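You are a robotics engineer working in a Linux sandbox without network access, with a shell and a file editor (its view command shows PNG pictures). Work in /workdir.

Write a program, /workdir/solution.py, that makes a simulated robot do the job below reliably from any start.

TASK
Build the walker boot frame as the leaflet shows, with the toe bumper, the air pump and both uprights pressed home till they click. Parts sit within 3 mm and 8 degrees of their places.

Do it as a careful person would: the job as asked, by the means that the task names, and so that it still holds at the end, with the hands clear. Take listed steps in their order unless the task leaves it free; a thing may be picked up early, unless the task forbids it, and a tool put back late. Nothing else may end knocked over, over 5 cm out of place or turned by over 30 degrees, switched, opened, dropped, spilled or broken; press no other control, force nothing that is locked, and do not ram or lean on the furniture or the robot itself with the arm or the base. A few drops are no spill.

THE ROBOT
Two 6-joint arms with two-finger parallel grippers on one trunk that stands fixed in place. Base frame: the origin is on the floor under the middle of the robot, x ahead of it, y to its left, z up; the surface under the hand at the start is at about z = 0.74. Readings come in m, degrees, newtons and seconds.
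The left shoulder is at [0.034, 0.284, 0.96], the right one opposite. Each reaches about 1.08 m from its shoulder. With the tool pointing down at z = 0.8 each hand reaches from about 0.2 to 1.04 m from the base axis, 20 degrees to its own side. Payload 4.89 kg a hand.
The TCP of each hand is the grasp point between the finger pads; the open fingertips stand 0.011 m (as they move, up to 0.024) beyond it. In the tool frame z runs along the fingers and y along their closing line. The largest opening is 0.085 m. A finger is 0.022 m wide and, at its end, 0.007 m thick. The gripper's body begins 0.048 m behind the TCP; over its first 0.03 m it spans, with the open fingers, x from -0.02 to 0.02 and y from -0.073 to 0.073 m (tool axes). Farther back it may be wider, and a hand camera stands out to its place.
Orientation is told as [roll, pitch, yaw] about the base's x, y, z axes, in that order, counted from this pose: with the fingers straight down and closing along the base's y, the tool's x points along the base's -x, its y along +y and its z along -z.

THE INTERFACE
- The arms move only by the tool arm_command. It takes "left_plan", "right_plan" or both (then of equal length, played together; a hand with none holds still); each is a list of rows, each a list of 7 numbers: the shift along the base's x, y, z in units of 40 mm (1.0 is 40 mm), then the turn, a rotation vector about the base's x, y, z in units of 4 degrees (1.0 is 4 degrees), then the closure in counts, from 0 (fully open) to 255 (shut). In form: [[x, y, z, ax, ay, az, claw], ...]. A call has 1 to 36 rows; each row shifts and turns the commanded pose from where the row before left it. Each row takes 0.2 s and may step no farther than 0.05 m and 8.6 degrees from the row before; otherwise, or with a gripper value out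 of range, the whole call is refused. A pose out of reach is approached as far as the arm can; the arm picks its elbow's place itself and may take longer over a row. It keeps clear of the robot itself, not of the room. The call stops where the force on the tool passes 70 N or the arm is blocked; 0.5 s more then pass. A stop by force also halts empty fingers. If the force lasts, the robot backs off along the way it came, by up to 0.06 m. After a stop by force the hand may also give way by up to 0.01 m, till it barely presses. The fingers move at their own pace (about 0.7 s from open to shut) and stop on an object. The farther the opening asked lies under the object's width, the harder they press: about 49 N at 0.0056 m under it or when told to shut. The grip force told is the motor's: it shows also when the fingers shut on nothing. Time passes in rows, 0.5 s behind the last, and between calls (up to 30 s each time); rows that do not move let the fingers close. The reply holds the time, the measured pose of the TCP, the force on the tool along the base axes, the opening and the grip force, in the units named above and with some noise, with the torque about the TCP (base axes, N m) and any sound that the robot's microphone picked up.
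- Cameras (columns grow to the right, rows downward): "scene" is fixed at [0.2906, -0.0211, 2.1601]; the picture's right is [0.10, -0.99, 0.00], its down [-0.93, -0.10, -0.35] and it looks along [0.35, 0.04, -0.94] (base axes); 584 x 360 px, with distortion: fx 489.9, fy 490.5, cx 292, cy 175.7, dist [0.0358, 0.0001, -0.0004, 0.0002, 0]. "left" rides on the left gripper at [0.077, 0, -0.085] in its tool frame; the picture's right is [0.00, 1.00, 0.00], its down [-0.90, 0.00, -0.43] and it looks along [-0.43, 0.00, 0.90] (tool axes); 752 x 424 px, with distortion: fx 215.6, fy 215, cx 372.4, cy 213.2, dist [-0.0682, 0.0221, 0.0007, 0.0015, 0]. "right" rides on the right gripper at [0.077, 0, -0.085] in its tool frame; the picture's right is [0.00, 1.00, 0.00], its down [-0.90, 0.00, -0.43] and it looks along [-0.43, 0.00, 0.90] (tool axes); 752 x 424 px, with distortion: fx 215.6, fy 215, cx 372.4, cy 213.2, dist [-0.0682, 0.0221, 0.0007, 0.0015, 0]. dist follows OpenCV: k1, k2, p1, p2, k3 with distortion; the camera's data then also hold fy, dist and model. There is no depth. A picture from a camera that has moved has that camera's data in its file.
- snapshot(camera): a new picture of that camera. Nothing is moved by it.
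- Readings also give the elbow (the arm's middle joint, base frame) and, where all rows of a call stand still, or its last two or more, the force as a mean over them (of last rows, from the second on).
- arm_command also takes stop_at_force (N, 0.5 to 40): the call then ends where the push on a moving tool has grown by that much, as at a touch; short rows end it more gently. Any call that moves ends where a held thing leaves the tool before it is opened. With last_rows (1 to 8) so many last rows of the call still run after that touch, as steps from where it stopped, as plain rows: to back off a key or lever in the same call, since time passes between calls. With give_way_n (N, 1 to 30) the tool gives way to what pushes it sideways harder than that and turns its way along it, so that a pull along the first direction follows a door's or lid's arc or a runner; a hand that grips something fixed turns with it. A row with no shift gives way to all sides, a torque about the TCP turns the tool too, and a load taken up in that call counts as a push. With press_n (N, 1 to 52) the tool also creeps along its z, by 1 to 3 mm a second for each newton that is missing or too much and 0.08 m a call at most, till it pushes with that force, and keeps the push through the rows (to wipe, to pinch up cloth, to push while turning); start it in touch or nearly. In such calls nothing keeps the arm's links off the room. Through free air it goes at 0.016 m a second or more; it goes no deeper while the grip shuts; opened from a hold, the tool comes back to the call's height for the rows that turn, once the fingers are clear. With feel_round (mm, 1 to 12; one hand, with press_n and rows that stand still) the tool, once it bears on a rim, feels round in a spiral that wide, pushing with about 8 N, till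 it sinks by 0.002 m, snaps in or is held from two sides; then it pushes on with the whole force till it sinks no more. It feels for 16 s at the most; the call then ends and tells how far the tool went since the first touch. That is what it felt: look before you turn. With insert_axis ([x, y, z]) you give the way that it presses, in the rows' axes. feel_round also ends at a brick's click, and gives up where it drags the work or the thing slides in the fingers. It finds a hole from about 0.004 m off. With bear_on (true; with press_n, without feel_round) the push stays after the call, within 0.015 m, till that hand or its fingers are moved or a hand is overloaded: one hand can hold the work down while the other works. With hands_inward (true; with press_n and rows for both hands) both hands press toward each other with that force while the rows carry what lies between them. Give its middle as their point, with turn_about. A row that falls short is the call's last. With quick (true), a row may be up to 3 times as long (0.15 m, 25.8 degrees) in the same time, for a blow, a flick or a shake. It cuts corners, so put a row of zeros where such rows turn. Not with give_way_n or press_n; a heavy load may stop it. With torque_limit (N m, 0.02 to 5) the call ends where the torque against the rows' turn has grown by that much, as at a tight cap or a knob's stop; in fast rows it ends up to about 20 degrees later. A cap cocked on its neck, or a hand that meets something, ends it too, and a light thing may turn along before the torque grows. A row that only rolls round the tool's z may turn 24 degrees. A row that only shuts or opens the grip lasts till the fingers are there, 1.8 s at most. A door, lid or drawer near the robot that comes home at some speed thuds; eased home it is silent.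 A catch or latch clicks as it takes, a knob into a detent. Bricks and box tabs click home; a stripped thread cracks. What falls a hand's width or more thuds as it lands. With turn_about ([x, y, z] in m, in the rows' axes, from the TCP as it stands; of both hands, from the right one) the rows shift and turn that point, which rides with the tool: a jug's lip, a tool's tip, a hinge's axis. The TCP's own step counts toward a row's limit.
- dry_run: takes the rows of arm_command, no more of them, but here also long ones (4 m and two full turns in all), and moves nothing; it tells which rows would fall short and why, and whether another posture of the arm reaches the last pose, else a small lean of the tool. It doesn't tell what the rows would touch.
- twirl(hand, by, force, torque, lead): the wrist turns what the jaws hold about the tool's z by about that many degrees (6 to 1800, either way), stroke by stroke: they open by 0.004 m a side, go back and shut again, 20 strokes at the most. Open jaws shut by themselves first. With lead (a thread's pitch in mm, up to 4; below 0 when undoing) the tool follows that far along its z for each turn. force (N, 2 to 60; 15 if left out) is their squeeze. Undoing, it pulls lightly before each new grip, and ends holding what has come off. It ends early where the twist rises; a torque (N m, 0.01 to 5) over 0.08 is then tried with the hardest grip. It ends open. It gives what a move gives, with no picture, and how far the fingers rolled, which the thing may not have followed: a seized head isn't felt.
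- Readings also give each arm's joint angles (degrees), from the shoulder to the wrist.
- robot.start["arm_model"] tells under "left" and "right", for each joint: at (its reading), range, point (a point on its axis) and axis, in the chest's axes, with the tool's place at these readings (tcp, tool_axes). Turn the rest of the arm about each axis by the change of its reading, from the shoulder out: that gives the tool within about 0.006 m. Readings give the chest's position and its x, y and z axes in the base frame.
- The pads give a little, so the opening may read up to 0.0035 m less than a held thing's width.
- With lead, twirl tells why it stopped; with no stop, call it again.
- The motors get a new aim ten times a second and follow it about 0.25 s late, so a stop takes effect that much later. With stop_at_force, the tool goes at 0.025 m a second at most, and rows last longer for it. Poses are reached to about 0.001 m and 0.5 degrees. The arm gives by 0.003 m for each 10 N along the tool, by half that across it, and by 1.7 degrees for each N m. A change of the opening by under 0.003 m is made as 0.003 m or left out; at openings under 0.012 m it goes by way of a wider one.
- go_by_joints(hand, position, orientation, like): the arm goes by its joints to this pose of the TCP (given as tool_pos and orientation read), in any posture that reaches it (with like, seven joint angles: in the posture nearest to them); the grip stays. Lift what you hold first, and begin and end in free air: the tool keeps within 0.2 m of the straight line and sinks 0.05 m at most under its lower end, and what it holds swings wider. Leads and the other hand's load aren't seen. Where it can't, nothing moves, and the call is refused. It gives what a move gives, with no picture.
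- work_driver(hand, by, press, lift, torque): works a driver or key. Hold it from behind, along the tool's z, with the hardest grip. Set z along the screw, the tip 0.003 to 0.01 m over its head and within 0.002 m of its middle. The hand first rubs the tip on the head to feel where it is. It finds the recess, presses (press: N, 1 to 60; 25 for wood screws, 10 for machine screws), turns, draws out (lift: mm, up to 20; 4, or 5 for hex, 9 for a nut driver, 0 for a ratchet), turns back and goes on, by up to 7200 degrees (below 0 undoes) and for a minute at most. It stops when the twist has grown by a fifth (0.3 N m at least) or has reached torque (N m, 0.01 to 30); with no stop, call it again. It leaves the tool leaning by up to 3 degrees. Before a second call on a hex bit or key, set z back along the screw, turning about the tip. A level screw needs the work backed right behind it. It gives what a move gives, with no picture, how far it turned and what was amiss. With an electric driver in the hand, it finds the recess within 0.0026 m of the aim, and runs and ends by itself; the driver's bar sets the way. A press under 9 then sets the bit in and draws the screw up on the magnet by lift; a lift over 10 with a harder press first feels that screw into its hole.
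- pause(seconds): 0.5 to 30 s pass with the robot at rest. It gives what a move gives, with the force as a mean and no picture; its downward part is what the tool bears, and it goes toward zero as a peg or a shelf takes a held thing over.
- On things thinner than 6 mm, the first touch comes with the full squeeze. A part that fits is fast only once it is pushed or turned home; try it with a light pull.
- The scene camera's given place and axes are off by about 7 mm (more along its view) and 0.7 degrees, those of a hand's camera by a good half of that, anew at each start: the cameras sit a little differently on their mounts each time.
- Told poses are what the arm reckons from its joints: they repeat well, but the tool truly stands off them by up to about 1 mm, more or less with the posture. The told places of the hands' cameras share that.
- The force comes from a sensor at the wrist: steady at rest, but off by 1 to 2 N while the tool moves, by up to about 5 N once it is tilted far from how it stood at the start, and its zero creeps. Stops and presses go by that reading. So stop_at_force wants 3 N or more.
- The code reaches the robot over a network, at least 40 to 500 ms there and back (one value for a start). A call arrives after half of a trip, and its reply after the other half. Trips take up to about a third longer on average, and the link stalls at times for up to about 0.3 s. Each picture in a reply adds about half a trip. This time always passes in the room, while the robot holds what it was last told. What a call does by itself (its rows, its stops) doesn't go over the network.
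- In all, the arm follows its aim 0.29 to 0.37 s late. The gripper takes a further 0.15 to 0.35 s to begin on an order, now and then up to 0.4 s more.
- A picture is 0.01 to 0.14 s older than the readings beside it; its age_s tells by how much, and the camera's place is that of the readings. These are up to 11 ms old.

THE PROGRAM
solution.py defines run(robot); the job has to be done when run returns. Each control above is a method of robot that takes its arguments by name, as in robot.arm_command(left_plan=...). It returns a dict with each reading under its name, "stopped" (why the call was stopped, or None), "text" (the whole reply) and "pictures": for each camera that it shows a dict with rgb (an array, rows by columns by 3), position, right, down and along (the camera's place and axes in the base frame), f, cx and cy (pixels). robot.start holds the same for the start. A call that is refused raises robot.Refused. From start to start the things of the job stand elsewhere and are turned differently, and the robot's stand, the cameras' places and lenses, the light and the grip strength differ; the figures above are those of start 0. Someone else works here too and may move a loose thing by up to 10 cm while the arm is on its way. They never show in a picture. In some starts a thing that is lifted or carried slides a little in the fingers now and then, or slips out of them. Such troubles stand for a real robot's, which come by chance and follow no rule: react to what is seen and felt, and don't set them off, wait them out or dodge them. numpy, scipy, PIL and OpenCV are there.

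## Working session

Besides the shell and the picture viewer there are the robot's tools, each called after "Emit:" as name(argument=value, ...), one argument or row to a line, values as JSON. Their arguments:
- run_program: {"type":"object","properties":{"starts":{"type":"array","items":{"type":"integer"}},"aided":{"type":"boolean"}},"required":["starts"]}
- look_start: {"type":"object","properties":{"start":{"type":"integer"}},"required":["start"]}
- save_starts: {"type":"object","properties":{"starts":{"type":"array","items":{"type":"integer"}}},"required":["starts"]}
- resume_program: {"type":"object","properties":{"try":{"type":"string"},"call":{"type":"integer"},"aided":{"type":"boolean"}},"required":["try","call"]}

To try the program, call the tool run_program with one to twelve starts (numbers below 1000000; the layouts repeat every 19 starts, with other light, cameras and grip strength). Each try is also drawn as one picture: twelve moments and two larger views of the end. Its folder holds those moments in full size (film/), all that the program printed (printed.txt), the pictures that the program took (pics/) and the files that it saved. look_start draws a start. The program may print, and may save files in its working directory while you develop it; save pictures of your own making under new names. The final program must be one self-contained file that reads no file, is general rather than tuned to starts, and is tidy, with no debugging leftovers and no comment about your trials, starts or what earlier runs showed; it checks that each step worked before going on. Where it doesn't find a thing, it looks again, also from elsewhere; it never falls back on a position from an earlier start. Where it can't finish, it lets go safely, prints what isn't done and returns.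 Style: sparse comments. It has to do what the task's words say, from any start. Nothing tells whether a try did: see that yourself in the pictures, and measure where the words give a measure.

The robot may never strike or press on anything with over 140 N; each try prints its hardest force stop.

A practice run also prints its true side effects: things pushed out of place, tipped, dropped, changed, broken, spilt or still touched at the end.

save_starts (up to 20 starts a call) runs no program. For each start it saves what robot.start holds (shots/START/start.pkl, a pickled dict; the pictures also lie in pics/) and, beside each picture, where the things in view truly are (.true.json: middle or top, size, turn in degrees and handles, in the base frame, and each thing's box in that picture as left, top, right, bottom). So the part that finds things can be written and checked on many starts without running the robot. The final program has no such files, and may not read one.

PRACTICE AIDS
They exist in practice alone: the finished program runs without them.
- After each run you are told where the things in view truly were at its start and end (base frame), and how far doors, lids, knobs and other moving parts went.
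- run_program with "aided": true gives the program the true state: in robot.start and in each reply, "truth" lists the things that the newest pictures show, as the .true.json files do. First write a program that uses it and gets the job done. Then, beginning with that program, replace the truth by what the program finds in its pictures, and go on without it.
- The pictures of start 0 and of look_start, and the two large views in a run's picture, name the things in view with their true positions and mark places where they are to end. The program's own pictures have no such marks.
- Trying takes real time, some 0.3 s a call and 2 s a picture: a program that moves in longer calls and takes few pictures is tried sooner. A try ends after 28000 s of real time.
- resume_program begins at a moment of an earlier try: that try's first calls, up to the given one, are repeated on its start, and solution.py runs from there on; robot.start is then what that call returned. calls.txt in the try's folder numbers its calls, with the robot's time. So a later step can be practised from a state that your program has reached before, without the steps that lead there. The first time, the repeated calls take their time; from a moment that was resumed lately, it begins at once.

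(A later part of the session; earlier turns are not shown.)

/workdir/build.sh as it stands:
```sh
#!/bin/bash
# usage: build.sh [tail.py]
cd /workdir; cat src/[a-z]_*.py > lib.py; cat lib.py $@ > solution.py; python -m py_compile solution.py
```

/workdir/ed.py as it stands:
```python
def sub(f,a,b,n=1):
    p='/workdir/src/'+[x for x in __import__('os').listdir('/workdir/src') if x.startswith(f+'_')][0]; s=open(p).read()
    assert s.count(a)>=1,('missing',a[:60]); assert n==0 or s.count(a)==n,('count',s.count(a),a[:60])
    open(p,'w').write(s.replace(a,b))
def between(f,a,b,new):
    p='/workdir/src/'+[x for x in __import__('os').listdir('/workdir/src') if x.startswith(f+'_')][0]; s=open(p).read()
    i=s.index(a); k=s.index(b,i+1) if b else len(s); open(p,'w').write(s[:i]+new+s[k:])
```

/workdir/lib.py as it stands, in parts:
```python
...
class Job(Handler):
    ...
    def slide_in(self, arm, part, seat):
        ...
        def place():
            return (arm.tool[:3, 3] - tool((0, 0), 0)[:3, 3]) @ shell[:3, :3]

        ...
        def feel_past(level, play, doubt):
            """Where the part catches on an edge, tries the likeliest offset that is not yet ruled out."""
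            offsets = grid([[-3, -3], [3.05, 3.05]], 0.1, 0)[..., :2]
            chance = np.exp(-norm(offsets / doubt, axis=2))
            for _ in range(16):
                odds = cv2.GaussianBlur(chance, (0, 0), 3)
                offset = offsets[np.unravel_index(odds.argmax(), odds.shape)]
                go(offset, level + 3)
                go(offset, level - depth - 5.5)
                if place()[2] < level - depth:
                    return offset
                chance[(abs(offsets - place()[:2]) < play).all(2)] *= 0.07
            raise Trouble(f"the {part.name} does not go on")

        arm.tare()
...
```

```bash
cd /workdir && export OMP_NUM_THREADS=1 && python - <<'E'
from ed import *
sub('h',"""                    return offset
                chance[""","""                    return offset
                if place()[2] > level + 4.5:
                    break
                chance[""")
E
./build.sh && cat p2.py && (timeout 560 python p2.py 0 1 2 3 4 5 6 7 8 9 > /tmp/a.txt 2>&1 & timeout 560 python p2.py 10 11 12 13 14 15 16 17 18 > /tmp/b.txt 2>&1; wait; cat /tmp/a.txt /tmp/b.txt | cut -c1-220)
```

```text
"""offline plan of the whole build for saved layouts"""
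import off,time,sys
from lib import *
def fake(j):
    log=[]
    def pick(arm,part,hold,pose):
        T=pose@hold.tool; log.append(f"{arm.name[0]}{'xyz'[abs(hold.tool[:3,1]).argmax()]}{np.degrees(np.arccos(min(1,-T[2,2]))):.0f}r{hold.rank}"); part.pose=pose; j.cur=part
    def put(arm,place): j.cur.pose=j.cur.rest=place; m=j.cur.middle; log.append(f'>({m[0]:.0f},{m[1]:.0f},{m[2]:.0f})')
    def push(arm,part,start,by):
        log.append('push(%.0f,%.0f)'%tuple(by[:2])); part.pose=shift(*by-5*unit(by))@part.pose
        if part is j.bumper and part.pose[2,2]<.7: m=part.middle; part.pose=part.rest=shift(m[0],m[1],740)@turn(Z,heading(part.pose[:3,1])-90)
    j.search=lambda *a: log.append("push"); j.pick,j.put_down=pick,put; return log
if __name__=='__main__':
  for n in map(int,sys.argv[1:]):
    t=time.time(); j=off.layout(n); log=fake(j)
    try:
        j.shell.pose=j.shell_place(); log.append(str(j.shell.pose[:2,3].round())+'%.0f'%heading(j.shell.pose[:3,0]))
        for p in j.steps: log.append('|'); j.fetch(p); p.placed=True
    except Trouble as e: log.append('!!'+str(e))
    print(n,''.join(log),'%.0fs'%(time.time()-t))
0 [895.  80.]-78|ly0r0|ly0r0|ly0r0|ly0r0|ly25r0|rx10r0|ly45r0|ly45r0|ly34r0|ly34r0|ly40r0|ry15r0>(730,52,762)ly40r0|ry15r0>(730,52,760)ly40r0|ry15r0>(730,52,760)ly40r0 3s
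1 [895.  80.]-78|ly0r0|ly0r0|ly0r0|ly0r0|ly15r0|rx10r0|ly45r0|ly45r0|ly40r0|ry15r0>(710,28,762)ly40r0|ry15r0>(710,28,762)ly40r0|ry15r0>(710,28,762)ly40r0|ry15r0>(710,28,760)ly40r0|ry15r0>(710,28,760)ly40r0 3s
2 [895.  80.]-78|ly0r0|ly0r0|ly30r0>(721,10,752)ly0r0|ly0r0|ly15r0|rx10r0|ly45r0|ly45r0|ly40r0|ly40r0|ry15r0>(721,35,762)ly40r0|ry15r0>(721,35,762)ly40r0|rx15r0>(721,35,760)ly40r0|ry15r0>(721,35,760)ly40r0 4s
3 [905.  80.]-78|ly7r0|ly0r0|ly0r0|ly0r0|ly35r0|rx10r0|ly45r0|ly45r0|ly40r0|ry15r0>(728,29,762)ly40r0|ry15r0>(728,29,762)ly40r0|ly40r0|ry15r0>(728,29,760)ly40r0|ry15r0>(728,29,760)ly40r0 5s
4 [895.  80.]-78|ly0r0|ly0r0|ly0r0|ly0r0|ly15r0|rx10r0|ly45r0|ly45r0|ry15r0>(739,73,762)ly40r0|ly40r0|ry15r0>(739,73,762)ly40r0|ly46r0|ry15r0>(739,73,760)ly40r0|ry15r0>(739,73,760)ly40r0 3s
5 [895.  80.]-78|ly0r0|ly0r0|ly0r0|ly0r0|ly15r0|rx10r0|ly45r0|ly45r0|ly40r0|ly40r0|ry15r0>(710,30,762)ly40r0|ry15r0>(710,30,762)ly40r0|rx15r0>(710,30,760)ly40r0|ry15r0>(710,30,760)ly40r0 3s
6 [895.  80.]-78|ly0r0|ly0r0|ly0r0|ly0r0|ly15r0|rx10r0|ly45r0|ly45r0|ry15r0>(721,32,762)ly40r0|ly40r0|rx15r0>(721,32,762)ly40r0|ry15r0>(721,32,762)ly40r0|ry15r0>(721,32,760)ly40r0|ry15r0>(721,32,760)ly40r0 4s
7 [895.  80.]-78|ly0r0|ly0r0|ly0r0|ly0r0|ly15r0|rx10r0|ly45r0|ly45r0|ly34r0|ly40r0|ry15r0>(719,29,762)ly40r0|ry15r0>(719,29,762)ly40r0|ry15r0>(719,29,760)ly40r0|ry15r0>(719,29,760)ly40r0 3s
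8 [895.  80.]-78|ly0r0|ly0r0|ly0r0|ly0r0|ly15r0|rx10r0|ly45r0|ly45r0|ry15r0>(710,53,762)ly40r0|ly40r0|ry15r0>(710,53,762)ly40r0|ry15r0>(710,53,762)ly40r0|ry15r0>(710,53,760)ly40r0|ry15r0>(710,53,760)ly40r0 4s
9 [895.  80.]-78|ly0r0|ly0r0|ly0r0|ly0r0|ly15r0|rx10r0|ly45r0|ly45r0|ly40r0|ry15r0>(714,41,762)ly40r0|ly46r0|ry15r0>(714,41,762)ly40r0|rx15r0>(714,41,760)ly40r0|ry15r0>(714,41,760)ly40r0 4s
10 [895.  80.]-78|ly0r0|ly0r0|ly7r0|ly0r0|ly15r0|rx10r0|ly45r0|ly45r0|ly40r0|ly40r0|ly40r0|rx15r0>(710,37,762)ly40r0|ry15r0>(710,37,760)ly40r0|ry15r0>(710,37,760)ly40r0 3s
11 [895.  80.]-78|ly0r0|ly0r0|ly0r0|ly0r0|ly15r0|rx10r0|ly45r0|ly45r0|ly40r0|ry15r0>(729,73,762)ly40r0|ry15r0>(729,73,762)ly40r0|ry15r0>(729,73,762)ly40r0|ry15r0>(729,73,760)ly40r0|ry15r0>(729,73,760)ly40r0 4s
12 [895.  80.]-78|ly0r0|ly0r0|ly0r0|ly0r0|ly15r0|rx10r0|ly45r0|ly45r0|ly40r0|ly34r0|ry15r0>(720,46,762)ly40r0|ry15r0>(720,46,762)ly40r0|ry30r0>(720,46,760)ly40r0|ry15r0>(720,46,760)ly40r0 3s
13 [895.  80.]-78|ly0r0|ly0r0|ly30r0>(709,28,752)ly0r0|ly0r0|ly60r0>(709,28,765)ly15r0|rx10r0|ly45r0|ly45r0|ly40r0|ly40r0|ry15r0>(709,53,762)ly40r0|ry15r0>(709,53,762)ly40r0|ry15r0>(709,53,760)ly40r0|ry15r0>(709,53,760)l
14 [895.  80.]-78|ly0r0|ly0r0|ly0r0|ly0r0|ly15r0|rx10r0|ly45r0|ly45r0|ly40r0|ly40r0|ly40r0|ry15r0>(710,71,762)ly40r0|ry15r0>(710,71,760)ly40r0|ry15r0>(710,71,760)ly40r0 2s
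15 [895.  80.]-78|ly0r0|ly0r0|ly0r0|ly0r0|ly15r0|rx10r0|ly45r0|ly45r0|ly40r0|ly40r0|ry15r0>(720,40,762)ly40r0|ry15r0>(720,40,762)ly40r0|rx15r0>(720,40,760)ly40r0|ry15r0>(720,40,760)ly40r0 3s
16 [905.  80.]-78|ly7r0|ly0r0|ly0r0|ly0r0|ly15r0|rx10r0|ly45r0|ly45r0|ly40r0|ly34r0|ly40r0|ry15r0>(738,29,762)ly40r0|ry15r0>(738,29,760)ly40r0|ry15r0>(738,29,760)ly40r0 3s
17 [895.  80.]-78|ly0r0|ly0r0|ly0r0|ly0r0|ly15r0|rx10r0|ly45r0|ly45r0|rx15r0>(719,58,762)ly40r0|ly40r0|ry15r0>(719,58,762)ly40r0|ry15r0>(719,58,762)ly40r0|rx15r0>(719,58,760)ly40r0|ry15r0>(719,58,760)ly40r0 3s
18 [895.  80.]-78|ly0r0|ly0r0|ly0r0|ly0r0|ly25r0|rx10r0|ly45r0|ly45r0|ly40r0|ly40r0|ry15r0>(702,68,762)ly40r0|ry15r0>(702,68,762)ly40r0|ry15r0>(702,68,760)ly40r0|ry15r0>(702,68,760)ly40r0 4s
```

```bash
cd /workdir && ./build.sh && wc solution.py && head -22 solution.py && awk 'length>120' solution.py | wc -l; df -h /workdir | tail -1
```

```text
 1888 11178 92741 solution.py
"""Builds the walker boot frame in the leaflet's order. Lengths are in mm, angles in degrees."""
import functools
import itertools

import cv2
import numpy as np
from scipy.spatial.transform import Rotation

TABLE = 740.0
X, Y, Z = np.eye(3)
inv = np.linalg.inv
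norm = np.linalg.norm


class Trouble(Exception):
    """A step did not work."""


# ---------------------------------------------------------------- geometry

def unit(v):
    return v / (norm(v, axis=-1, keepdims=True) + 1e-12)
0
/dev/vda        252G  7.5G   74G  10% /
```

Emit:
run_program(
  starts=[1046,1047,1048,1049,1050,1051,1052,1053,1054,1055],
  aided=false,
)

```text
start 1046: the program ran to its end; ended at 1059 s after 607 calls; force stops 0; side effects: none; picture: runs/047_start1046/film.png
truly, at the start (base frame, m): boot shell middle [0.904, 0.036, 0.787], turned -102.0 degrees; foam insole middle [0.712, -0.116, 0.762], turned -89.0 degrees; green heel wedge middle [0.793, 0.421, 0.744], turned -76.0 degrees; yellow heel wedge middle [0.921, 0.417, 0.744], turned -128.0 degrees; red heel wedge middle [0.687, 0.454, 0.744], turned -79.0 degrees; wide strap guide middle [0.665, -0.336, 0.754], turned -104.0 degrees; narrow strap guide middle [0.82, -0.289, 0.754], turned -81.0 degrees; upright tip middle [0.993, -0.251, 0.752], turned -121.0 degrees; wide strap guide middle [0.732, -0.34, 0.754], turned -104.0 degrees; narrow strap guide middle [0.882, -0.294, 0.754], turned -113.0 degrees; upright tip middle [0.907, -0.377, 0.752], turned -119.0 degrees; toe bumper middle [0.872, -0.177, 0.758], turned -99.0 degrees; air pump middle [0.819, 0.281, 0.757], turned -112.0 degrees; boot upright middle [0.67, 0.164, 0.761], turned 1.0 degrees; boot upright middle [0.746, 0.165, 0.761], turned 1.0 degrees; boot parts board middle [0.71, 0.017, 0.749], turned -89.0 degrees
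truly, at the end (base frame, m): boot shell middle [0.895, 0.081, 0.787], turned -78.0 degrees; foam insole middle [0.896, 0.075, 0.776], turned -78.0 degrees; green heel wedge middle [0.885, 0.123, 0.784], turned -79.0 degrees; yellow heel wedge middle [0.883, 0.137, 0.793], turned -79.0 degrees; red heel wedge middle [0.88, 0.151, 0.802], turned -78.0 degrees; wide strap guide middle [0.826, 0.114, 0.884], turned -78.0 degrees; narrow strap guide middle [0.945, 0.139, 0.949], turned -78.0 degrees; upright tip middle [0.826, 0.113, 0.996], turned -78.0 degrees; wide strap guide middle [0.945, 0.139, 0.884], turned 102.0 degrees; narrow strap guide middle [0.826, 0.114, 0.949], turned 102.0 degrees; upright tip middle [0.945, 0.139, 0.996], turned 102.0 degrees; toe bumper middle [0.926, -0.063, 0.79], turned -78.0 degrees; air pump middle [0.864, 0.224, 0.817], turned 168.0 degrees; boot upright middle [0.826, 0.114, 0.893], turned -78.0 degrees; boot upright middle [0.945, 0.139, 0.893], turned -78.0 degrees
Trouble: the near upright does not go on.
Trouble: the near upright does not go on.
Trouble: the left arm was stopped: stopped in row 10 (left hand): the held thing left the tool; the commanded pose is now the measured one.
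The walker boot frame is built.

start 1047: the program ran to its end; ended at 944 s after 480 calls; force stops 0; side effects: none; picture: runs/047_start1047/film.png
truly, at the start (base frame, m): boot shell middle [0.888, 0.07, 0.787], turned -85.0 degrees; foam insole middle [0.719, -0.108, 0.762], turned -91.0 degrees; green heel wedge middle [0.804, 0.437, 0.744], turned -89.0 degrees; yellow heel wedge middle [1.026, 0.404, 0.744], turned -54.0 degrees; red heel wedge middle [0.681, 0.468, 0.744], turned -101.0 degrees; wide strap guide middle [0.712, -0.363, 0.754], turned -82.0 degrees; narrow strap guide middle [0.828, -0.346, 0.754], turned -85.0 degrees; upright tip middle [0.985, -0.232, 0.752], turned -55.0 degrees; wide strap guide middle [0.773, -0.295, 0.754], turned -95.0 degrees; narrow strap guide middle [0.898, -0.355, 0.754], turned -96.0 degrees; upright tip middle [0.988, -0.314, 0.752], turned -103.0 degrees; toe bumper middle [0.887, -0.138, 0.758], turned -84.0 degrees; air pump middle [0.958, 0.3, 0.757], turned -100.0 degrees; boot upright middle [0.685, 0.173, 0.761], turned -1.0 degrees; boot upright middle [0.761, 0.172, 0.761], turned -1.0 degrees; boot parts board middle [0.721, 0.025, 0.749], turned -91.0 degrees
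truly, at the end (base frame, m): boot shell middle [0.894, 0.081, 0.787], turned -78.0 degrees; foam insole middle [0.895, 0.074, 0.776], turned -78.0 degrees; green heel wedge middle [0.884, 0.124, 0.784], turned -78.0 degrees; yellow heel wedge middle [0.882, 0.137, 0.793], turned -78.0 degrees; red heel wedge middle [0.879, 0.15, 0.802], turned -78.0 degrees; wide strap guide middle [0.824, 0.114, 0.884], turned -78.0 degrees; narrow strap guide middle [0.944, 0.14, 0.949], turned 103.0 degrees; upright tip middle [0.825, 0.113, 0.996], turned 103.0 degrees; wide strap guide middle [0.944, 0.14, 0.884], turned -78.0 degrees; narrow strap guide middle [0.825, 0.113, 0.949], turned 103.0 degrees; upright tip middle [0.944, 0.139, 0.996], turned 102.0 degrees; toe bumper middle [0.926, -0.063, 0.79], turned -78.0 degrees; air pump middle [0.863, 0.225, 0.817], turned -178.0 degrees; boot upright middle [0.825, 0.114, 0.892], turned -78.0 degrees; boot upright middle [0.944, 0.14, 0.893], turned -78.0 degrees
The walker boot frame is built.

start 1048: the program ran to its end; ended at 887 s after 476 calls; force stops 0; side effects: none; picture: runs/047_start1048/film.png
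truly, at the start (base frame, m): boot shell middle [0.914, 0.088, 0.787], turned -96.0 degrees; foam insole middle [0.719, -0.113, 0.762], turned -93.0 degrees; green heel wedge middle [0.807, 0.406, 0.744], turned -105.0 degrees; yellow heel wedge middle [0.935, 0.415, 0.744], turned -93.0 degrees; red heel wedge middle [0.705, 0.398, 0.744], turned -109.0 degrees; wide strap guide middle [0.67, -0.322, 0.754], turned -103.0 degrees; narrow strap guide middle [0.83, -0.207, 0.754], turned -83.0 degrees; upright tip middle [0.894, -0.317, 0.752], turned -81.0 degrees; wide strap guide middle [0.754, -0.313, 0.754], turned -102.0 degrees; narrow strap guide middle [0.833, -0.298, 0.754], turned -59.0 degrees; upright tip middle [0.88, -0.394, 0.752], turned -122.0 degrees; toe bumper middle [0.913, -0.164, 0.758], turned -60.0 degrees; air pump middle [1.084, 0.242, 0.757], turned -104.0 degrees; boot upright middle [0.698, 0.169, 0.761], turned -3.0 degrees; boot upright middle [0.774, 0.164, 0.761], turned -3.0 degrees; boot parts board middle [0.727, 0.019, 0.749], turned -93.0 degrees
truly, at the end (base frame, m): boot shell middle [0.905, 0.08, 0.787], turned -78.0 degrees; foam insole middle [0.906, 0.073, 0.776], turned -78.0 degrees; green heel wedge middle [0.895, 0.123, 0.784], turned -78.0 degrees; yellow heel wedge middle [0.893, 0.135, 0.793], turned -78.0 degrees; red heel wedge middle [0.89, 0.148, 0.802], turned -78.0 degrees; wide strap guide middle [0.836, 0.113, 0.884], turned -78.0 degrees; narrow strap guide middle [0.955, 0.138, 0.949], turned 102.0 degrees; upright tip middle [0.954, 0.137, 0.996], turned 102.0 degrees; wide strap guide middle [0.955, 0.138, 0.884], turned 103.0 degrees; narrow strap guide middle [0.836, 0.112, 0.949], turned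 -78.0 degrees; upright tip middle [0.836, 0.112, 0.996], turned 102.0 degrees; toe bumper middle [0.936, -0.065, 0.79], turned -78.0 degrees; air pump middle [0.874, 0.223, 0.817], turned 180.0 degrees; boot upright middle [0.955, 0.138, 0.893], turned -78.0 degrees; boot upright middle [0.836, 0.112, 0.892], turned -78.0 degrees
The walker boot frame is built.

start 1049: the program ran to its end; ended at 1085 s after 544 calls; force stops 0; side effects: none; picture: runs/047_start1049/film.png
truly, at the start (base frame, m): boot shell middle [0.915, 0.062, 0.787], turned -97.0 degrees; foam insole middle [0.739, -0.07, 0.762], turned -90.0 degrees; green heel wedge middle [0.806, 0.461, 0.744], turned -101.0 degrees; yellow heel wedge middle [0.94, 0.441, 0.744], turned -114.0 degrees; red heel wedge middle [0.68, 0.4, 0.744], turned -90.0 degrees; wide strap guide middle [0.694, -0.335, 0.754], turned -126.0 degrees; narrow strap guide middle [0.756, -0.332, 0.754], turned -101.0 degrees; upright tip middle [0.872, -0.214, 0.752], turned -82.0 degrees; wide strap guide middle [0.654, -0.235, 0.754], turned -88.0 degrees; narrow strap guide middle [0.846, -0.309, 0.754], turned -60.0 degrees; upright tip middle [0.927, -0.283, 0.752], turned -124.0 degrees; toe bumper middle [0.956, -0.179, 0.758], turned -84.0 degrees; air pump middle [0.926, 0.305, 0.757], turned -77.0 degrees; boot upright middle [0.7, 0.211, 0.761], turned 0.0 degrees; boot upright middle [0.776, 0.211, 0.761], turned 0.0 degrees
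truly, at the end (base frame, m): boot shell middle [0.895, 0.082, 0.787], turned -77.0 degrees; foam insole middle [0.898, 0.075, 0.776], turned -77.0 degrees; green heel wedge middle [0.886, 0.124, 0.784], turned -77.0 degrees; yellow heel wedge middle [0.883, 0.137, 0.793], turned -77.0 degrees; red heel wedge middle [0.88, 0.15, 0.802], turned -77.0 degrees; wide strap guide middle [0.945, 0.141, 0.884], turned 103.0 degrees; narrow strap guide middle [0.826, 0.114, 0.949], turned 103.0 degrees; upright tip middle [0.944, 0.14, 0.996], turned 103.0 degrees; wide strap guide middle [0.826, 0.113, 0.884], turned -77.0 degrees; narrow strap guide middle [0.945, 0.141, 0.949], turned -77.0 degrees; upright tip middle [0.826, 0.113, 0.996], turned 103.0 degrees; toe bumper middle [0.929, -0.062, 0.79], turned -78.0 degrees; air pump middle [0.862, 0.224, 0.817], turned -154.0 degrees; boot upright middle [0.944, 0.141, 0.893], turned -77.0 degrees; boot upright middle [0.825, 0.113, 0.892], turned -77.0 degrees
Trouble: the yellow wedge is not where it was.
Trouble: the left arm was stopped: stopped in row 6 (left hand): the held thing left the tool; the commanded pose is now the measured one.
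The walker boot frame is built.

start 1050: the program ran to its end; ended at 746 s after 457 calls; force stops 0; side effects: none; picture: runs/047_start1050/film.png
truly, at the start (base frame, m): boot shell middle [0.939, 0.053, 0.787], turned -100.0 degrees; foam insole middle [0.706, -0.113, 0.762], turned -92.0 degrees; green heel wedge middle [0.803, 0.413, 0.744], turned -111.0 degrees; yellow heel wedge middle [0.966, 0.407, 0.744], turned -86.0 degrees; red heel wedge middle [0.689, 0.422, 0.744], turned -95.0 degrees; wide strap guide middle [0.677, -0.304, 0.754], turned -88.0 degrees; narrow strap guide middle [0.831, -0.298, 0.754], turned -101.0 degrees; upright tip middle [1.013, -0.281, 0.752], turned -84.0 degrees; wide strap guide middle [0.758, -0.31, 0.754], turned -89.0 degrees; narrow strap guide middle [0.889, -0.275, 0.754], turned -66.0 degrees; upright tip middle [0.958, -0.372, 0.752], turned -74.0 degrees; toe bumper middle [0.897, -0.185, 0.758], turned -75.0 degrees; air pump middle [0.932, 0.296, 0.757], turned -64.0 degrees; boot upright middle [0.677, 0.169, 0.761], turned -2.0 degrees; boot upright middle [0.753, 0.166, 0.761], turned -2.0 degrees; boot parts board middle [0.71, 0.02, 0.749], turned -92.0 degrees
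truly, at the end (base frame, m): boot shell middle [0.896, 0.08, 0.787], turned -79.0 degrees; foam insole middle [0.896, 0.073, 0.776], turned -79.0 degrees; green heel wedge middle [0.887, 0.123, 0.784], turned -79.0 degrees; yellow heel wedge middle [0.884, 0.136, 0.793], turned -79.0 degrees; red heel wedge middle [0.881, 0.149, 0.802], turned -79.0 degrees; wide strap guide middle [0.826, 0.113, 0.884], turned -79.0 degrees; narrow strap guide middle [0.827, 0.114, 0.949], turned 101.0 degrees; upright tip middle [0.946, 0.137, 0.996], turned 101.0 degrees; wide strap guide middle [0.946, 0.137, 0.884], turned -79.0 degrees; narrow strap guide middle [0.946, 0.137, 0.949], turned 101.0 degrees; upright tip middle [0.827, 0.113, 0.996], turned -79.0 degrees; toe bumper middle [0.924, -0.065, 0.79], turned -78.0 degrees; air pump middle [0.867, 0.224, 0.817], turned -145.0 degrees; boot upright middle [0.827, 0.114, 0.893], turned -79.0 degrees; boot upright middle [0.946, 0.138, 0.893], turned -79.0 degrees
The walker boot frame is built.

start 1051: the program ran to its end; ended at 860 s after 509 calls; force stops 0; side effects: none; picture: runs/047_start1051/film.png
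truly, at the start (base frame, m): boot shell middle [0.912, 0.071, 0.787], turned -83.0 degrees; foam insole middle [0.712, -0.11, 0.762], turned -93.0 degrees; green heel wedge middle [0.786, 0.425, 0.744], turned -94.0 degrees; yellow heel wedge middle [0.889, 0.452, 0.744], turned -98.0 degrees; red heel wedge middle [0.695, 0.355, 0.744], turned -77.0 degrees; wide strap guide middle [0.703, -0.353, 0.754], turned -109.0 degrees; narrow strap guide middle [0.807, -0.309, 0.754], turned -91.0 degrees; upright tip middle [0.854, -0.238, 0.752], turned -76.0 degrees; wide strap guide middle [0.763, -0.358, 0.754], turned -78.0 degrees; narrow strap guide middle [0.851, -0.315, 0.754], turned -111.0 degrees; upright tip middle [0.905, -0.295, 0.752], turned -107.0 degrees; toe bumper middle [0.903, -0.15, 0.758], turned -114.0 degrees; air pump middle [1.009, 0.292, 0.757], turned -108.0 degrees; boot upright middle [0.69, 0.172, 0.761], turned -3.0 degrees; boot upright middle [0.766, 0.167, 0.761], turned -3.0 degrees; boot parts board middle [0.72, 0.022, 0.749], turned -93.0 degrees
truly, at the end (base frame, m): boot shell middle [0.895, 0.081, 0.787], turned -78.0 degrees; foam insole middle [0.896, 0.074, 0.776], turned -78.0 degrees; green heel wedge middle [0.886, 0.123, 0.784], turned -78.0 degrees; yellow heel wedge middle [0.883, 0.137, 0.793], turned -78.0 degrees; red heel wedge middle [0.88, 0.149, 0.802], turned -78.0 degrees; wide strap guide middle [0.825, 0.113, 0.884], turned -78.0 degrees; narrow strap guide middle [0.945, 0.139, 0.949], turned 102.0 degrees; upright tip middle [0.946, 0.139, 0.996], turned 102.0 degrees; wide strap guide middle [0.945, 0.14, 0.884], turned 103.0 degrees; narrow strap guide middle [0.825, 0.113, 0.949], turned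 102.0 degrees; upright tip middle [0.826, 0.113, 0.996], turned -78.0 degrees; toe bumper middle [0.926, -0.063, 0.79], turned -78.0 degrees; air pump middle [0.864, 0.224, 0.817], turned 174.0 degrees; boot upright middle [0.826, 0.114, 0.893], turned -78.0 degrees; boot upright middle [0.945, 0.139, 0.893], turned -78.0 degrees
Trouble: the near tip is not where it was.
The walker boot frame is built.

start 1052: the program ran to its end; ended at 806 s after 520 calls; force stops 0; side effects: none; picture: runs/047_start1052/film.png
truly, at the start (base frame, m): boot shell middle [0.912, 0.067, 0.787], turned -102.0 degrees; foam insole middle [0.711, -0.114, 0.762], turned -93.0 degrees; green heel wedge middle [0.819, 0.444, 0.744], turned -92.0 degrees; yellow heel wedge middle [0.97, 0.42, 0.744], turned -92.0 degrees; red heel wedge middle [0.704, 0.465, 0.744], turned -56.0 degrees; wide strap guide middle [0.692, -0.328, 0.754], turned -90.0 degrees; narrow strap guide middle [0.824, -0.291, 0.754], turned -99.0 degrees; upright tip middle [0.954, -0.256, 0.752], turned -93.0 degrees; wide strap guide middle [0.739, -0.307, 0.754], turned -70.0 degrees; narrow strap guide middle [0.876, -0.337, 0.754], turned -107.0 degrees; upright tip middle [1.0, -0.371, 0.752], turned -117.0 degrees; toe bumper middle [0.934, -0.176, 0.758], turned -80.0 degrees; air pump middle [0.963, 0.313, 0.757], turned -63.0 degrees; boot upright middle [0.688, 0.168, 0.761], turned -3.0 degrees; boot upright middle [0.764, 0.164, 0.761], turned -3.0 degrees; boot parts board middle [0.718, 0.019, 0.749], turned -93.0 degrees
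truly, at the end (base frame, m): boot shell middle [0.895, 0.08, 0.787], turned -78.0 degrees; foam insole middle [0.897, 0.074, 0.776], turned -78.0 degrees; green heel wedge middle [0.886, 0.122, 0.784], turned -78.0 degrees; yellow heel wedge middle [0.884, 0.136, 0.793], turned -78.0 degrees; red heel wedge middle [0.881, 0.148, 0.802], turned -78.0 degrees; wide strap guide middle [0.826, 0.113, 0.884], turned -78.0 degrees; narrow strap guide middle [0.944, 0.138, 0.949], turned 102.0 degrees; upright tip middle [0.826, 0.112, 0.996], turned 102.0 degrees; wide strap guide middle [0.945, 0.138, 0.884], turned -78.0 degrees; narrow strap guide middle [0.825, 0.112, 0.949], turned 102.0 degrees; upright tip middle [0.945, 0.138, 0.996], turned 102.0 degrees; toe bumper middle [0.926, -0.064, 0.79], turned -78.0 degrees; air pump middle [0.865, 0.223, 0.817], turned -142.0 degrees; boot upright middle [0.826, 0.113, 0.893], turned -78.0 degrees; boot upright middle [0.945, 0.138, 0.893], turned -78.0 degrees
The walker boot frame is built.

start 1053: the program ran to its end; ended at 1198 s after 602 calls; force stops 0; side effects: none; picture: runs/047_start1053/film.png
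truly, at the start (base frame, m): boot shell middle [0.903, 0.081, 0.787], turned -88.0 degrees; foam insole middle [0.712, -0.09, 0.762], turned -89.0 degrees; green heel wedge middle [0.812, 0.454, 0.744], turned -97.0 degrees; yellow heel wedge middle [0.963, 0.438, 0.744], turned -70.0 degrees; red heel wedge middle [0.687, 0.477, 0.744], turned -88.0 degrees; wide strap guide middle [0.8, -0.393, 0.754], turned -97.0 degrees; narrow strap guide middle [0.777, -0.279, 0.754], turned -114.0 degrees; upright tip middle [0.907, -0.27, 0.752], turned -83.0 degrees; wide strap guide middle [0.667, -0.287, 0.754], turned -85.0 degrees; narrow strap guide middle [0.842, -0.293, 0.754], turned -115.0 degrees; upright tip middle [0.969, -0.322, 0.752], turned -99.0 degrees; toe bumper middle [0.892, -0.177, 0.758], turned -121.0 degrees; air pump middle [0.843, 0.314, 0.757], turned -96.0 degrees; boot upright middle [0.671, 0.19, 0.761], turned 1.0 degrees; boot upright middle [0.747, 0.191, 0.761], turned 1.0 degrees; boot parts board middle [0.71, 0.043, 0.749], turned -89.0 degrees
truly, at the end (base frame, m): boot shell middle [0.896, 0.082, 0.787], turned -78.0 degrees; foam insole middle [0.896, 0.075, 0.776], turned -78.0 degrees; green heel wedge middle [0.886, 0.124, 0.784], turned -78.0 degrees; yellow heel wedge middle [0.883, 0.138, 0.793], turned -78.0 degrees; red heel wedge middle [0.881, 0.15, 0.802], turned -78.0 degrees; wide strap guide middle [0.946, 0.14, 0.884], turned 102.0 degrees; narrow strap guide middle [0.826, 0.114, 0.949], turned 102.0 degrees; upright tip middle [0.827, 0.114, 0.996], turned -78.0 degrees; wide strap guide middle [0.827, 0.114, 0.884], turned -78.0 degrees; narrow strap guide middle [0.946, 0.14, 0.949], turned 102.0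 degrees; upright tip middle [0.946, 0.14, 0.996], turned 102.0 degrees; toe bumper middle [0.926, -0.063, 0.79], turned -78.0 degrees; air pump middle [0.865, 0.225, 0.817], turned -173.0 degrees; boot upright middle [0.826, 0.114, 0.892], turned -78.0 degrees; boot upright middle [0.945, 0.14, 0.893], turned -78.0 degrees
Trouble: the far wide guide is not where it was.
Trouble: the right arm was stopped: stopped in row 28 (right hand): the held thing left the tool; the commanded pose is now the measured one.
Trouble: the right arm was stopped: stopped in row 6 (right hand): the held thing left the tool; the commanded pose is now the measured one.
The walker boot frame is built.

start 1054: the program ran to its end; ended at 882 s after 511 calls; force stops 0; side effects: none; picture: runs/047_start1054/film.png
truly, at the start (base frame, m): boot shell middle [0.916, 0.076, 0.787], turned -76.0 degrees; foam insole middle [0.717, -0.102, 0.762], turned -89.0 degrees; green heel wedge middle [0.794, 0.416, 0.744], turned -83.0 degrees; yellow heel wedge middle [0.916, 0.412, 0.744], turned -94.0 degrees; red heel wedge middle [0.679, 0.428, 0.744], turned -97.0 degrees; wide strap guide middle [0.658, -0.303, 0.754], turned -98.0 degrees; narrow strap guide middle [0.814, -0.333, 0.754], turned -72.0 degrees; upright tip middle [1.013, -0.297, 0.752], turned -106.0 degrees; wide strap guide middle [0.839, -0.202, 0.754], turned -88.0 degrees; narrow strap guide middle [0.892, -0.27, 0.754], turned -107.0 degrees; upright tip middle [0.937, -0.382, 0.752], turned -96.0 degrees; toe bumper middle [0.95, -0.18, 0.758], turned -63.0 degrees; air pump middle [0.865, 0.298, 0.757], turned -64.0 degrees; boot upright middle [0.672, 0.177, 0.761], turned 1.0 degrees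; boot upright middle [0.748, 0.179, 0.761], turned 1.0 degrees; boot parts board middle [0.714, 0.031, 0.749], turned -89.0 degrees
truly, at the end (base frame, m): boot shell middle [0.895, 0.081, 0.787], turned -77.0 degrees; foam insole middle [0.896, 0.075, 0.776], turned -77.0 degrees; green heel wedge middle [0.885, 0.124, 0.784], turned -77.0 degrees; yellow heel wedge middle [0.883, 0.137, 0.793], turned -78.0 degrees; red heel wedge middle [0.88, 0.15, 0.802], turned -77.0 degrees; wide strap guide middle [0.825, 0.114, 0.884], turned -77.0 degrees; narrow strap guide middle [0.825, 0.114, 0.949], turned -78.0 degrees; upright tip middle [0.826, 0.113, 0.996], turned -77.0 degrees; wide strap guide middle [0.945, 0.14, 0.884], turned 103.0 degrees; narrow strap guide middle [0.944, 0.14, 0.949], turned 103.0 degrees; upright tip middle [0.944, 0.14, 0.996], turned 103.0 degrees; toe bumper middle [0.927, -0.063, 0.79], turned -77.0 degrees; air pump middle [0.863, 0.224, 0.817], turned 161.0 degrees; boot upright middle [0.825, 0.113, 0.893], turned -78.0 degrees; boot upright middle [0.944, 0.14, 0.893], turned -78.0 degrees
Trouble: the left arm was stopped: stopped in row 5 (left hand): the held thing left the tool; the commanded pose is now the measured one.
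The walker boot frame is built.

start 1055: the program ran to its end; ended at 808 s after 435 calls; force stops 0; side effects: none; picture: runs/047_start1055/film.png
truly, at the start (base frame, m): boot shell middle [0.901, 0.079, 0.787], turned -84.0 degrees; foam insole middle [0.714, -0.106, 0.762], turned -88.0 degrees; green heel wedge middle [0.81, 0.47, 0.744], turned -98.0 degrees; yellow heel wedge middle [0.969, 0.404, 0.744], turned -54.0 degrees; red heel wedge middle [0.677, 0.395, 0.744], turned -102.0 degrees; wide strap guide middle [0.673, -0.297, 0.754], turned -103.0 degrees; narrow strap guide middle [0.785, -0.346, 0.754], turned -77.0 degrees; upright tip middle [0.956, -0.258, 0.752], turned -87.0 degrees; wide strap guide middle [0.732, -0.328, 0.754], turned -71.0 degrees; narrow strap guide middle [0.891, -0.337, 0.754], turned -92.0 degrees; upright tip middle [0.94, -0.357, 0.752], turned -50.0 degrees; toe bumper middle [0.867, -0.208, 0.758], turned -121.0 degrees; air pump middle [0.942, 0.296, 0.757], turned -87.0 degrees; boot upright middle [0.667, 0.173, 0.761], turned 2.0 degrees; boot upright middle [0.743, 0.175, 0.761], turned 2.0 degrees; boot parts board middle [0.71, 0.027, 0.749], turned -88.0 degrees
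truly, at the end (base frame, m): boot shell middle [0.896, 0.08, 0.787], turned -78.0 degrees; foam insole middle [0.897, 0.073, 0.776], turned -78.0 degrees; green heel wedge middle [0.886, 0.122, 0.784], turned -78.0 degrees; yellow heel wedge middle [0.884, 0.136, 0.793], turned -78.0 degrees; red heel wedge middle [0.881, 0.148, 0.802], turned -78.0 degrees; wide strap guide middle [0.827, 0.112, 0.884], turned -78.0 degrees; narrow strap guide middle [0.826, 0.112, 0.949], turned -78.0 degrees; upright tip middle [0.946, 0.137, 0.996], turned 102.0 degrees; wide strap guide middle [0.946, 0.137, 0.884], turned -78.0 degrees; narrow strap guide middle [0.946, 0.138, 0.949], turned 102.0 degrees; upright tip middle [0.826, 0.112, 0.996], turned -78.0 degrees; toe bumper middle [0.926, -0.065, 0.79], turned -78.0 degrees; air pump middle [0.866, 0.223, 0.817], turned -164.0 degrees; boot upright middle [0.826, 0.113, 0.893], turned -78.0 degrees; boot upright middle [0.946, 0.138, 0.893], turned -78.0 degrees
The walker boot frame is built.
```

```bash
cd /workdir; ls runs/047_start1046 runs/047_start1046/film; head -5 runs/047_start1046/calls.txt | cut -c1-260; grep -c . runs/047_start1046/calls.txt; grep -ciE 'snap(s|ped|")|heard|pop' runs/047_start1046/calls.txt; cat runs/047_start1046/printed.txt | cut -c1-200
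```

```text
runs/047_start1046:
calls.txt
film
film.png
pics
printed.txt
solution.py

runs/047_start1046/film:
00_0s.png
01_55s.png
02_91s.png
03_137s.png
04_196s.png
05_243s.png
06_339s.png
07_421s.png
08_582s.png
09_717s.png
10_961s.png
11_1059s.png
1 3.1 s arm_command
2 5.3 s arm_command
3 5.4 s snapshot
4 7.5 s arm_command
5 7.5 s snapshot
607
178
Trouble: the near upright does not go on.
Trouble: the near upright does not go on.
Trouble: the left arm was stopped: stopped in row 10 (left hand): the held thing left the tool; the commanded pose is now the measured one.
The walker boot frame is built.
```

```bash
cd /workdir && cp solution.py solution_047.py && cp -r src src_v7 && sed -n 1,185p src/b_shapes.py | head -190
```

```text
# ---------------------------------------------------------------- the parts

def mirrored(half):
    """A closed outline from its half on the +y side, given from +x to -x."""
    half = np.array(half, float)
    return np.vstack([half, (half[half[:, 1] > 1e-6] * [1, -1, 1][:half.shape[1]])[::-1]])


def arc(x, radius, start=0, end=360, count=20):
    angles = np.radians(np.linspace(start, end, count, endpoint=end - start < 360))
    return np.c_[x + radius * np.cos(angles), radius * np.sin(angles)]


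def oblong(a, b, cut=0.0, at=(0, 0)):
    half = [(a, b - cut), (a - cut, b), (cut - a, b), (-a, b - cut)] if cut else [(a, b), (-a, b)]
    return mirrored(half) + at


def ring(outline, z):
    return np.c_[outline, np.broadcast_to(z, len(outline))]


def prism(outline, bottom, top):
    return np.array([ring(outline, bottom), ring(outline, top)])


def samples(a, b, first, second, widths, spacing):
    """Points along an edge: place, direction, both faces' normals, both faces' widths."""
    count = max(1, round(norm(b - a) / spacing))
    places = a + (np.arange(count)[:, None] + 0.5) / count * (b - a)
    return np.c_[places, np.tile(np.r_[unit(b - a), first, second, widths], (count, 1))]


def edges(rings, spacing=3.0, foot=True, sides=True):
    """The edges of a solid that is given as stacked outlines."""
    ahead = np.roll(rings, -1, 1)
    rise = np.diff(rings + ahead, axis=0) / 2
    flat = np.ones((1, rings.shape[1], 1))
    normals = np.concatenate([flat * -Z, unit(np.cross((ahead - rings)[:-1], rise)), flat * Z])
    widths = np.concatenate([flat[..., 0] * 50, norm(rise, axis=2), flat[..., 0] * 50])
    lengths = norm(ahead - rings, axis=2)
    found = []
    for j, i in np.ndindex(rings.shape[:2]):
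        if j or foot:
            found.append(samples(rings[j, i], ahead[j, i], *normals[j:j + 2, i], widths[j:j + 2, i], spacing))
        if j and sides:
            found.append(samples(rings[j - 1, i], rings[j, i], *normals[j, [i - 1, i]],
                                 lengths[j, [i - 1, i]], spacing))
    return np.vstack(found)


def marks(outline, z, spacing=3.0, closed=True):
    """Edges that show whenever their face does, such as a hole's rim. At z = 0 that face is the underside."""
    points, face = ring(outline, z), Z if z else -Z
    pairs = list(zip(points, np.roll(points, -1, 0)))
    return np.vstack([samples(a, b, face, face, (0, 0), spacing) for a, b in pairs[:None if closed else -1]])


def groove(outline, z):
    """A thin dark line round the sides. The widths mark it as such."""
    points = ring(outline, z)
    return np.vstack([samples(a, b, *[unit(np.cross(b - a, Z))] * 2, (0, -1), 1.5)
                      for a, b in zip(points, np.roll(points, -1, 0))])


class Shape:
    """A kind of part: its solids, the colour of the first, the edges it shows and the boxes it fills."""

    def __init__(self, colour, solids, extra=(), lines=None, boxes=None, repeat=360):
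        self.colour, self.solids, self.repeat = colour, solids, repeat
        self.edges = np.vstack([*(map(edges, solids) if lines is None else lines), *extra])
        bounds = [box(*zip(solid.min((0, 1)), solid.max((0, 1)))) for solid in solids]
        self.boxes = np.array(bounds if boxes is None else boxes)
        self.points = np.vstack([solid.reshape(-1, 3) for solid in solids])
        self.middle = (self.points.min(0) + self.points.max(0)) / 2
        self.size = np.ptp(self.points, axis=0)
        outline = edges(solids[0])[:, :3]
        self.core = 0.75 * outline + 0.25 * (outline.min(0) + outline.max(0)) / 2

    def turned(self, axis, degrees):
        return shift(*self.middle) @ turn(axis, degrees) @ shift(*-self.middle)


FLOOR, INSIDE, SOCKET_TOP, SOCKET_FOOT = 30.0, 32.0, 95.0, 45.5
SOCKET_X, SOCKET_Y = -47.0, 61.0
PEG_X, PEG_TOP = -94.85, 68.0
NIPPLE_X, NIPPLE_TOP, BOSS_TOP = -146.85, 72.0, 60.0
TONGUE_X, TONGUE_TOP = 143.1, 42.0


def shell_shape():
    side = [(116, 57.3, 46), (100, 57.9, 47.5), (75, 57.2, 49.8), (45, 55.7, 53), (15, 54.3, 55.9),
            (-15, 52.9, 60.2), (-45, 51.7, 64.2), (-75, 50.1, 68.6)]
    radii = np.array([50.4, 50.9, 51.4, 51.7, 51.9, 52.0])[:, None]
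    outer = np.vstack([side, ring(arc(0, 1, 105, 180, 6) * radii - [75, 0], 70.3)])
    inner = outer - np.vstack([np.tile(5.1 * Y, (8, 1)), ring(arc(0, 5.1, 105, 180, 6), 0)])
    rim = np.vstack([mirrored(outer), mirrored(inner)[::-1]])
    wall = prism(rim[:, :2], FLOOR, rim[:, 2])
    toe = [(163.3, 0), (161.5, 20), (156, 34.5), (147, 45.5), (135, 52.5), (122, 56)]
    sole = prism(mirrored(np.vstack([toe, outer[:, :2]])), 8, FLOOR)
    sockets = [prism(oblong(29, 9.4, 2.5, (SOCKET_X, y)), 0, SOCKET_TOP) for y in (-SOCKET_Y, SOCKET_Y)]
    boss = prism(arc(-143.9, 19.8), 20, BOSS_TOP)
    pins = [prism(arc(x, 3), 34, 62) for x in (PEG_X, PEG_X + 30)] + [prism(arc(NIPPLE_X, 3.9), 61, 68)]
    lines = [edges(wall, 4, False, False), marks(arc(-143.9, 19.8, 50, 310, 20), BOSS_TOP, closed=False),
             marks(np.vstack([np.array(toe[:0:-1]) * [1, -1], toe]), FLOOR, 4, False)]
    lines += [pin[abs(pin[:, 5]) > 0.9] for pin in map(edges, pins)]
    boxes = [box((-124, 150), (-50, 50), (0, FLOOR - 1)), box((-163, -127), (-18, 18), (20, BOSS_TOP - 1)),
             box((-127, -123), (-20, 20), (FLOOR, 69))]
    for s in (-1, 1):
        lines += [marks(oblong(22.6, 3.65, 0, (SOCKET_X, s * SOCKET_Y)), SOCKET_TOP),
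                  marks(oblong(29, 9.4, 2.5, (SOCKET_X, s * SOCKET_Y)), SOCKET_TOP)]
        boxes += [box((-75.5, -18.5), (s * 52, s * 70), (0, SOCKET_TOP - 0.5)),
                  box((-18, 50), (s * 49, s * 54), (FLOOR, 52)), box((50, 116), (s * 52, s * 57), (FLOOR, 46)),
                  box((-108, -76), (s * 42, s * 47), (FLOOR, 68)), box((-121, -108), (s * 20, s * 38), (FLOOR, 68))]
    return Shape("grey", [sole, wall, boss, *sockets], lines=lines, boxes=boxes)


def peg_holes(top):
    return [marks(arc(x, 3.5, count=12), z) for x in (0, 30) for z in (0, top)]


def insole_shape():
    half = [(221.5, 0), (220.2, 17), (211.9, 34), (194, 43.4), (170, 46), (146, 41.9), (104, 29.3), (80, 28.6),
            (50, 33.7), *arc(16.1, 35.7, 90, 180, 8)]
    spans = [((-17, 60), 33), ((60, 125), 29), ((125, 219), 43)]
    return Shape("navy", [prism(mirrored(half), 0, 8)], peg_holes(8),
                 boxes=[box(x, (-y, y), (0, 8)) for x, y in spans])


def wedge_shape(colour, end):
    half = [(end, 29, 1.5), (end - 26, 29, 9), *ring(arc(11.3, 29, 90, 180, 8), 9)]
    top = mirrored(half)
    return Shape(colour, [prism(top[:, :2], 0, top[:, 2])], peg_holes(9))


def upright_shape():
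    half = [(215, 12.6), (211, 15.8), (150, 15.8), (150, 18.8), (85, 18.8), (85, 21.8), (4, 21.8), (0, 18.6)]
    spans = [((0, 85), 22), ((85, 150), 19), ((150, 215), 16)]
    return Shape("grey", [prism(mirrored(half), -2.8, 2.8)], boxes=[box(x, (-y, y), (-3, 3)) for x, y in spans])


def guide_shape(colour, length, slot):
    body = prism(oblong(length / 2 - 0.4, 7.8, 1.9), 0, 28)
    return Shape(colour, [body], [marks(oblong(slot / 2, 3.6), z) for z in (0, 28)], repeat=180)


def tip_shape():
    profile = [(0, 0), (0, 21), (0.4, 22.5), (1.3, 23.6), (2.5, 24)]
    rings = [ring(oblong(21.85 - inset, 7.8 - inset, 2.6), z) for inset, z in profile]
    extra = [marks(oblong(16.5, 3.5), 0), groove(rings[0][:, :2], 16.25)]
    return Shape("white", [np.array(rings)], extra, repeat=180)


def bumper_shape():
    outline = mirrored([(16, 0), (14.3, 19.5), (8.5, 33.5), (-0.8, 44), (-15.5, 46.6)])
    rings = [ring(outline, 0), ring(outline, 22), ring(outline * [0.96, 0.985], 34), ring(outline * [0.88, 0.96], 36)]
    return Shape("black", [np.array(rings)], [marks(oblong(3, 14.5, 0, (-3.5, 0)), 0)],
                 boxes=[box((-15.5, 15), (-25, 25), (0, 36)), box((-15.5, 5), (-46, 46), (0, 36))])


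def pump_shape():
    slopes = np.radians(np.linspace(-19, 80, 9))
    bulb = np.array([ring(arc(0, 18.9 * np.cos(slope), count=24), 16.3 + 17 * np.sin(slope)) for slope in slopes])
    base = prism(arc(0, 16.2, count=24), 0, 10.8)
    foot = edges(base)
    boxes = [box((-11, 11), (-11, 11), (0, 26)), box((-5, 5), (-5, 5), (0, 32))]
    boxes += [turn(Z, angle) @ box((-17, 17), (-7, 7), (11, 21)) for angle in (0, 45, 90, 135)]
    lines = [edges(bulb), foot[foot[:, 2] < 10]]
    return Shape("teal", [bulb, base], [marks(arc(0, 4.3, count=12), 0)], lines, boxes, repeat=1)


def board_shape():
    ribs = [box((x - 6, x + 6), (-53, 53), (8, 17.5)) for x in (-200, -100, 75, 186)]
    return Shape("brown navy grey", [prism(oblong(265, 56), 0, 8)], boxes=[box((-265, 265), (-56, 56), (0, 8)), *ribs],
                 repeat=180)


def leaflet_shape():
    """Known by the foot of its leaning face."""
    foot = np.array([ring(oblong(210, 15), 0), ring(oblong(210, 1, 0, (0, 15)), 50)])
    card = shift(0, -15) @ turn(X, -30) @ box((-210, 210), (0, 60), (0, 306))
    lines = edges(foot, 6)
    return Shape("white", [foot], lines=[lines[(lines[:, 1] < -14.9) | (abs(lines[:, 5]) > 0.5)]], boxes=[card])
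```

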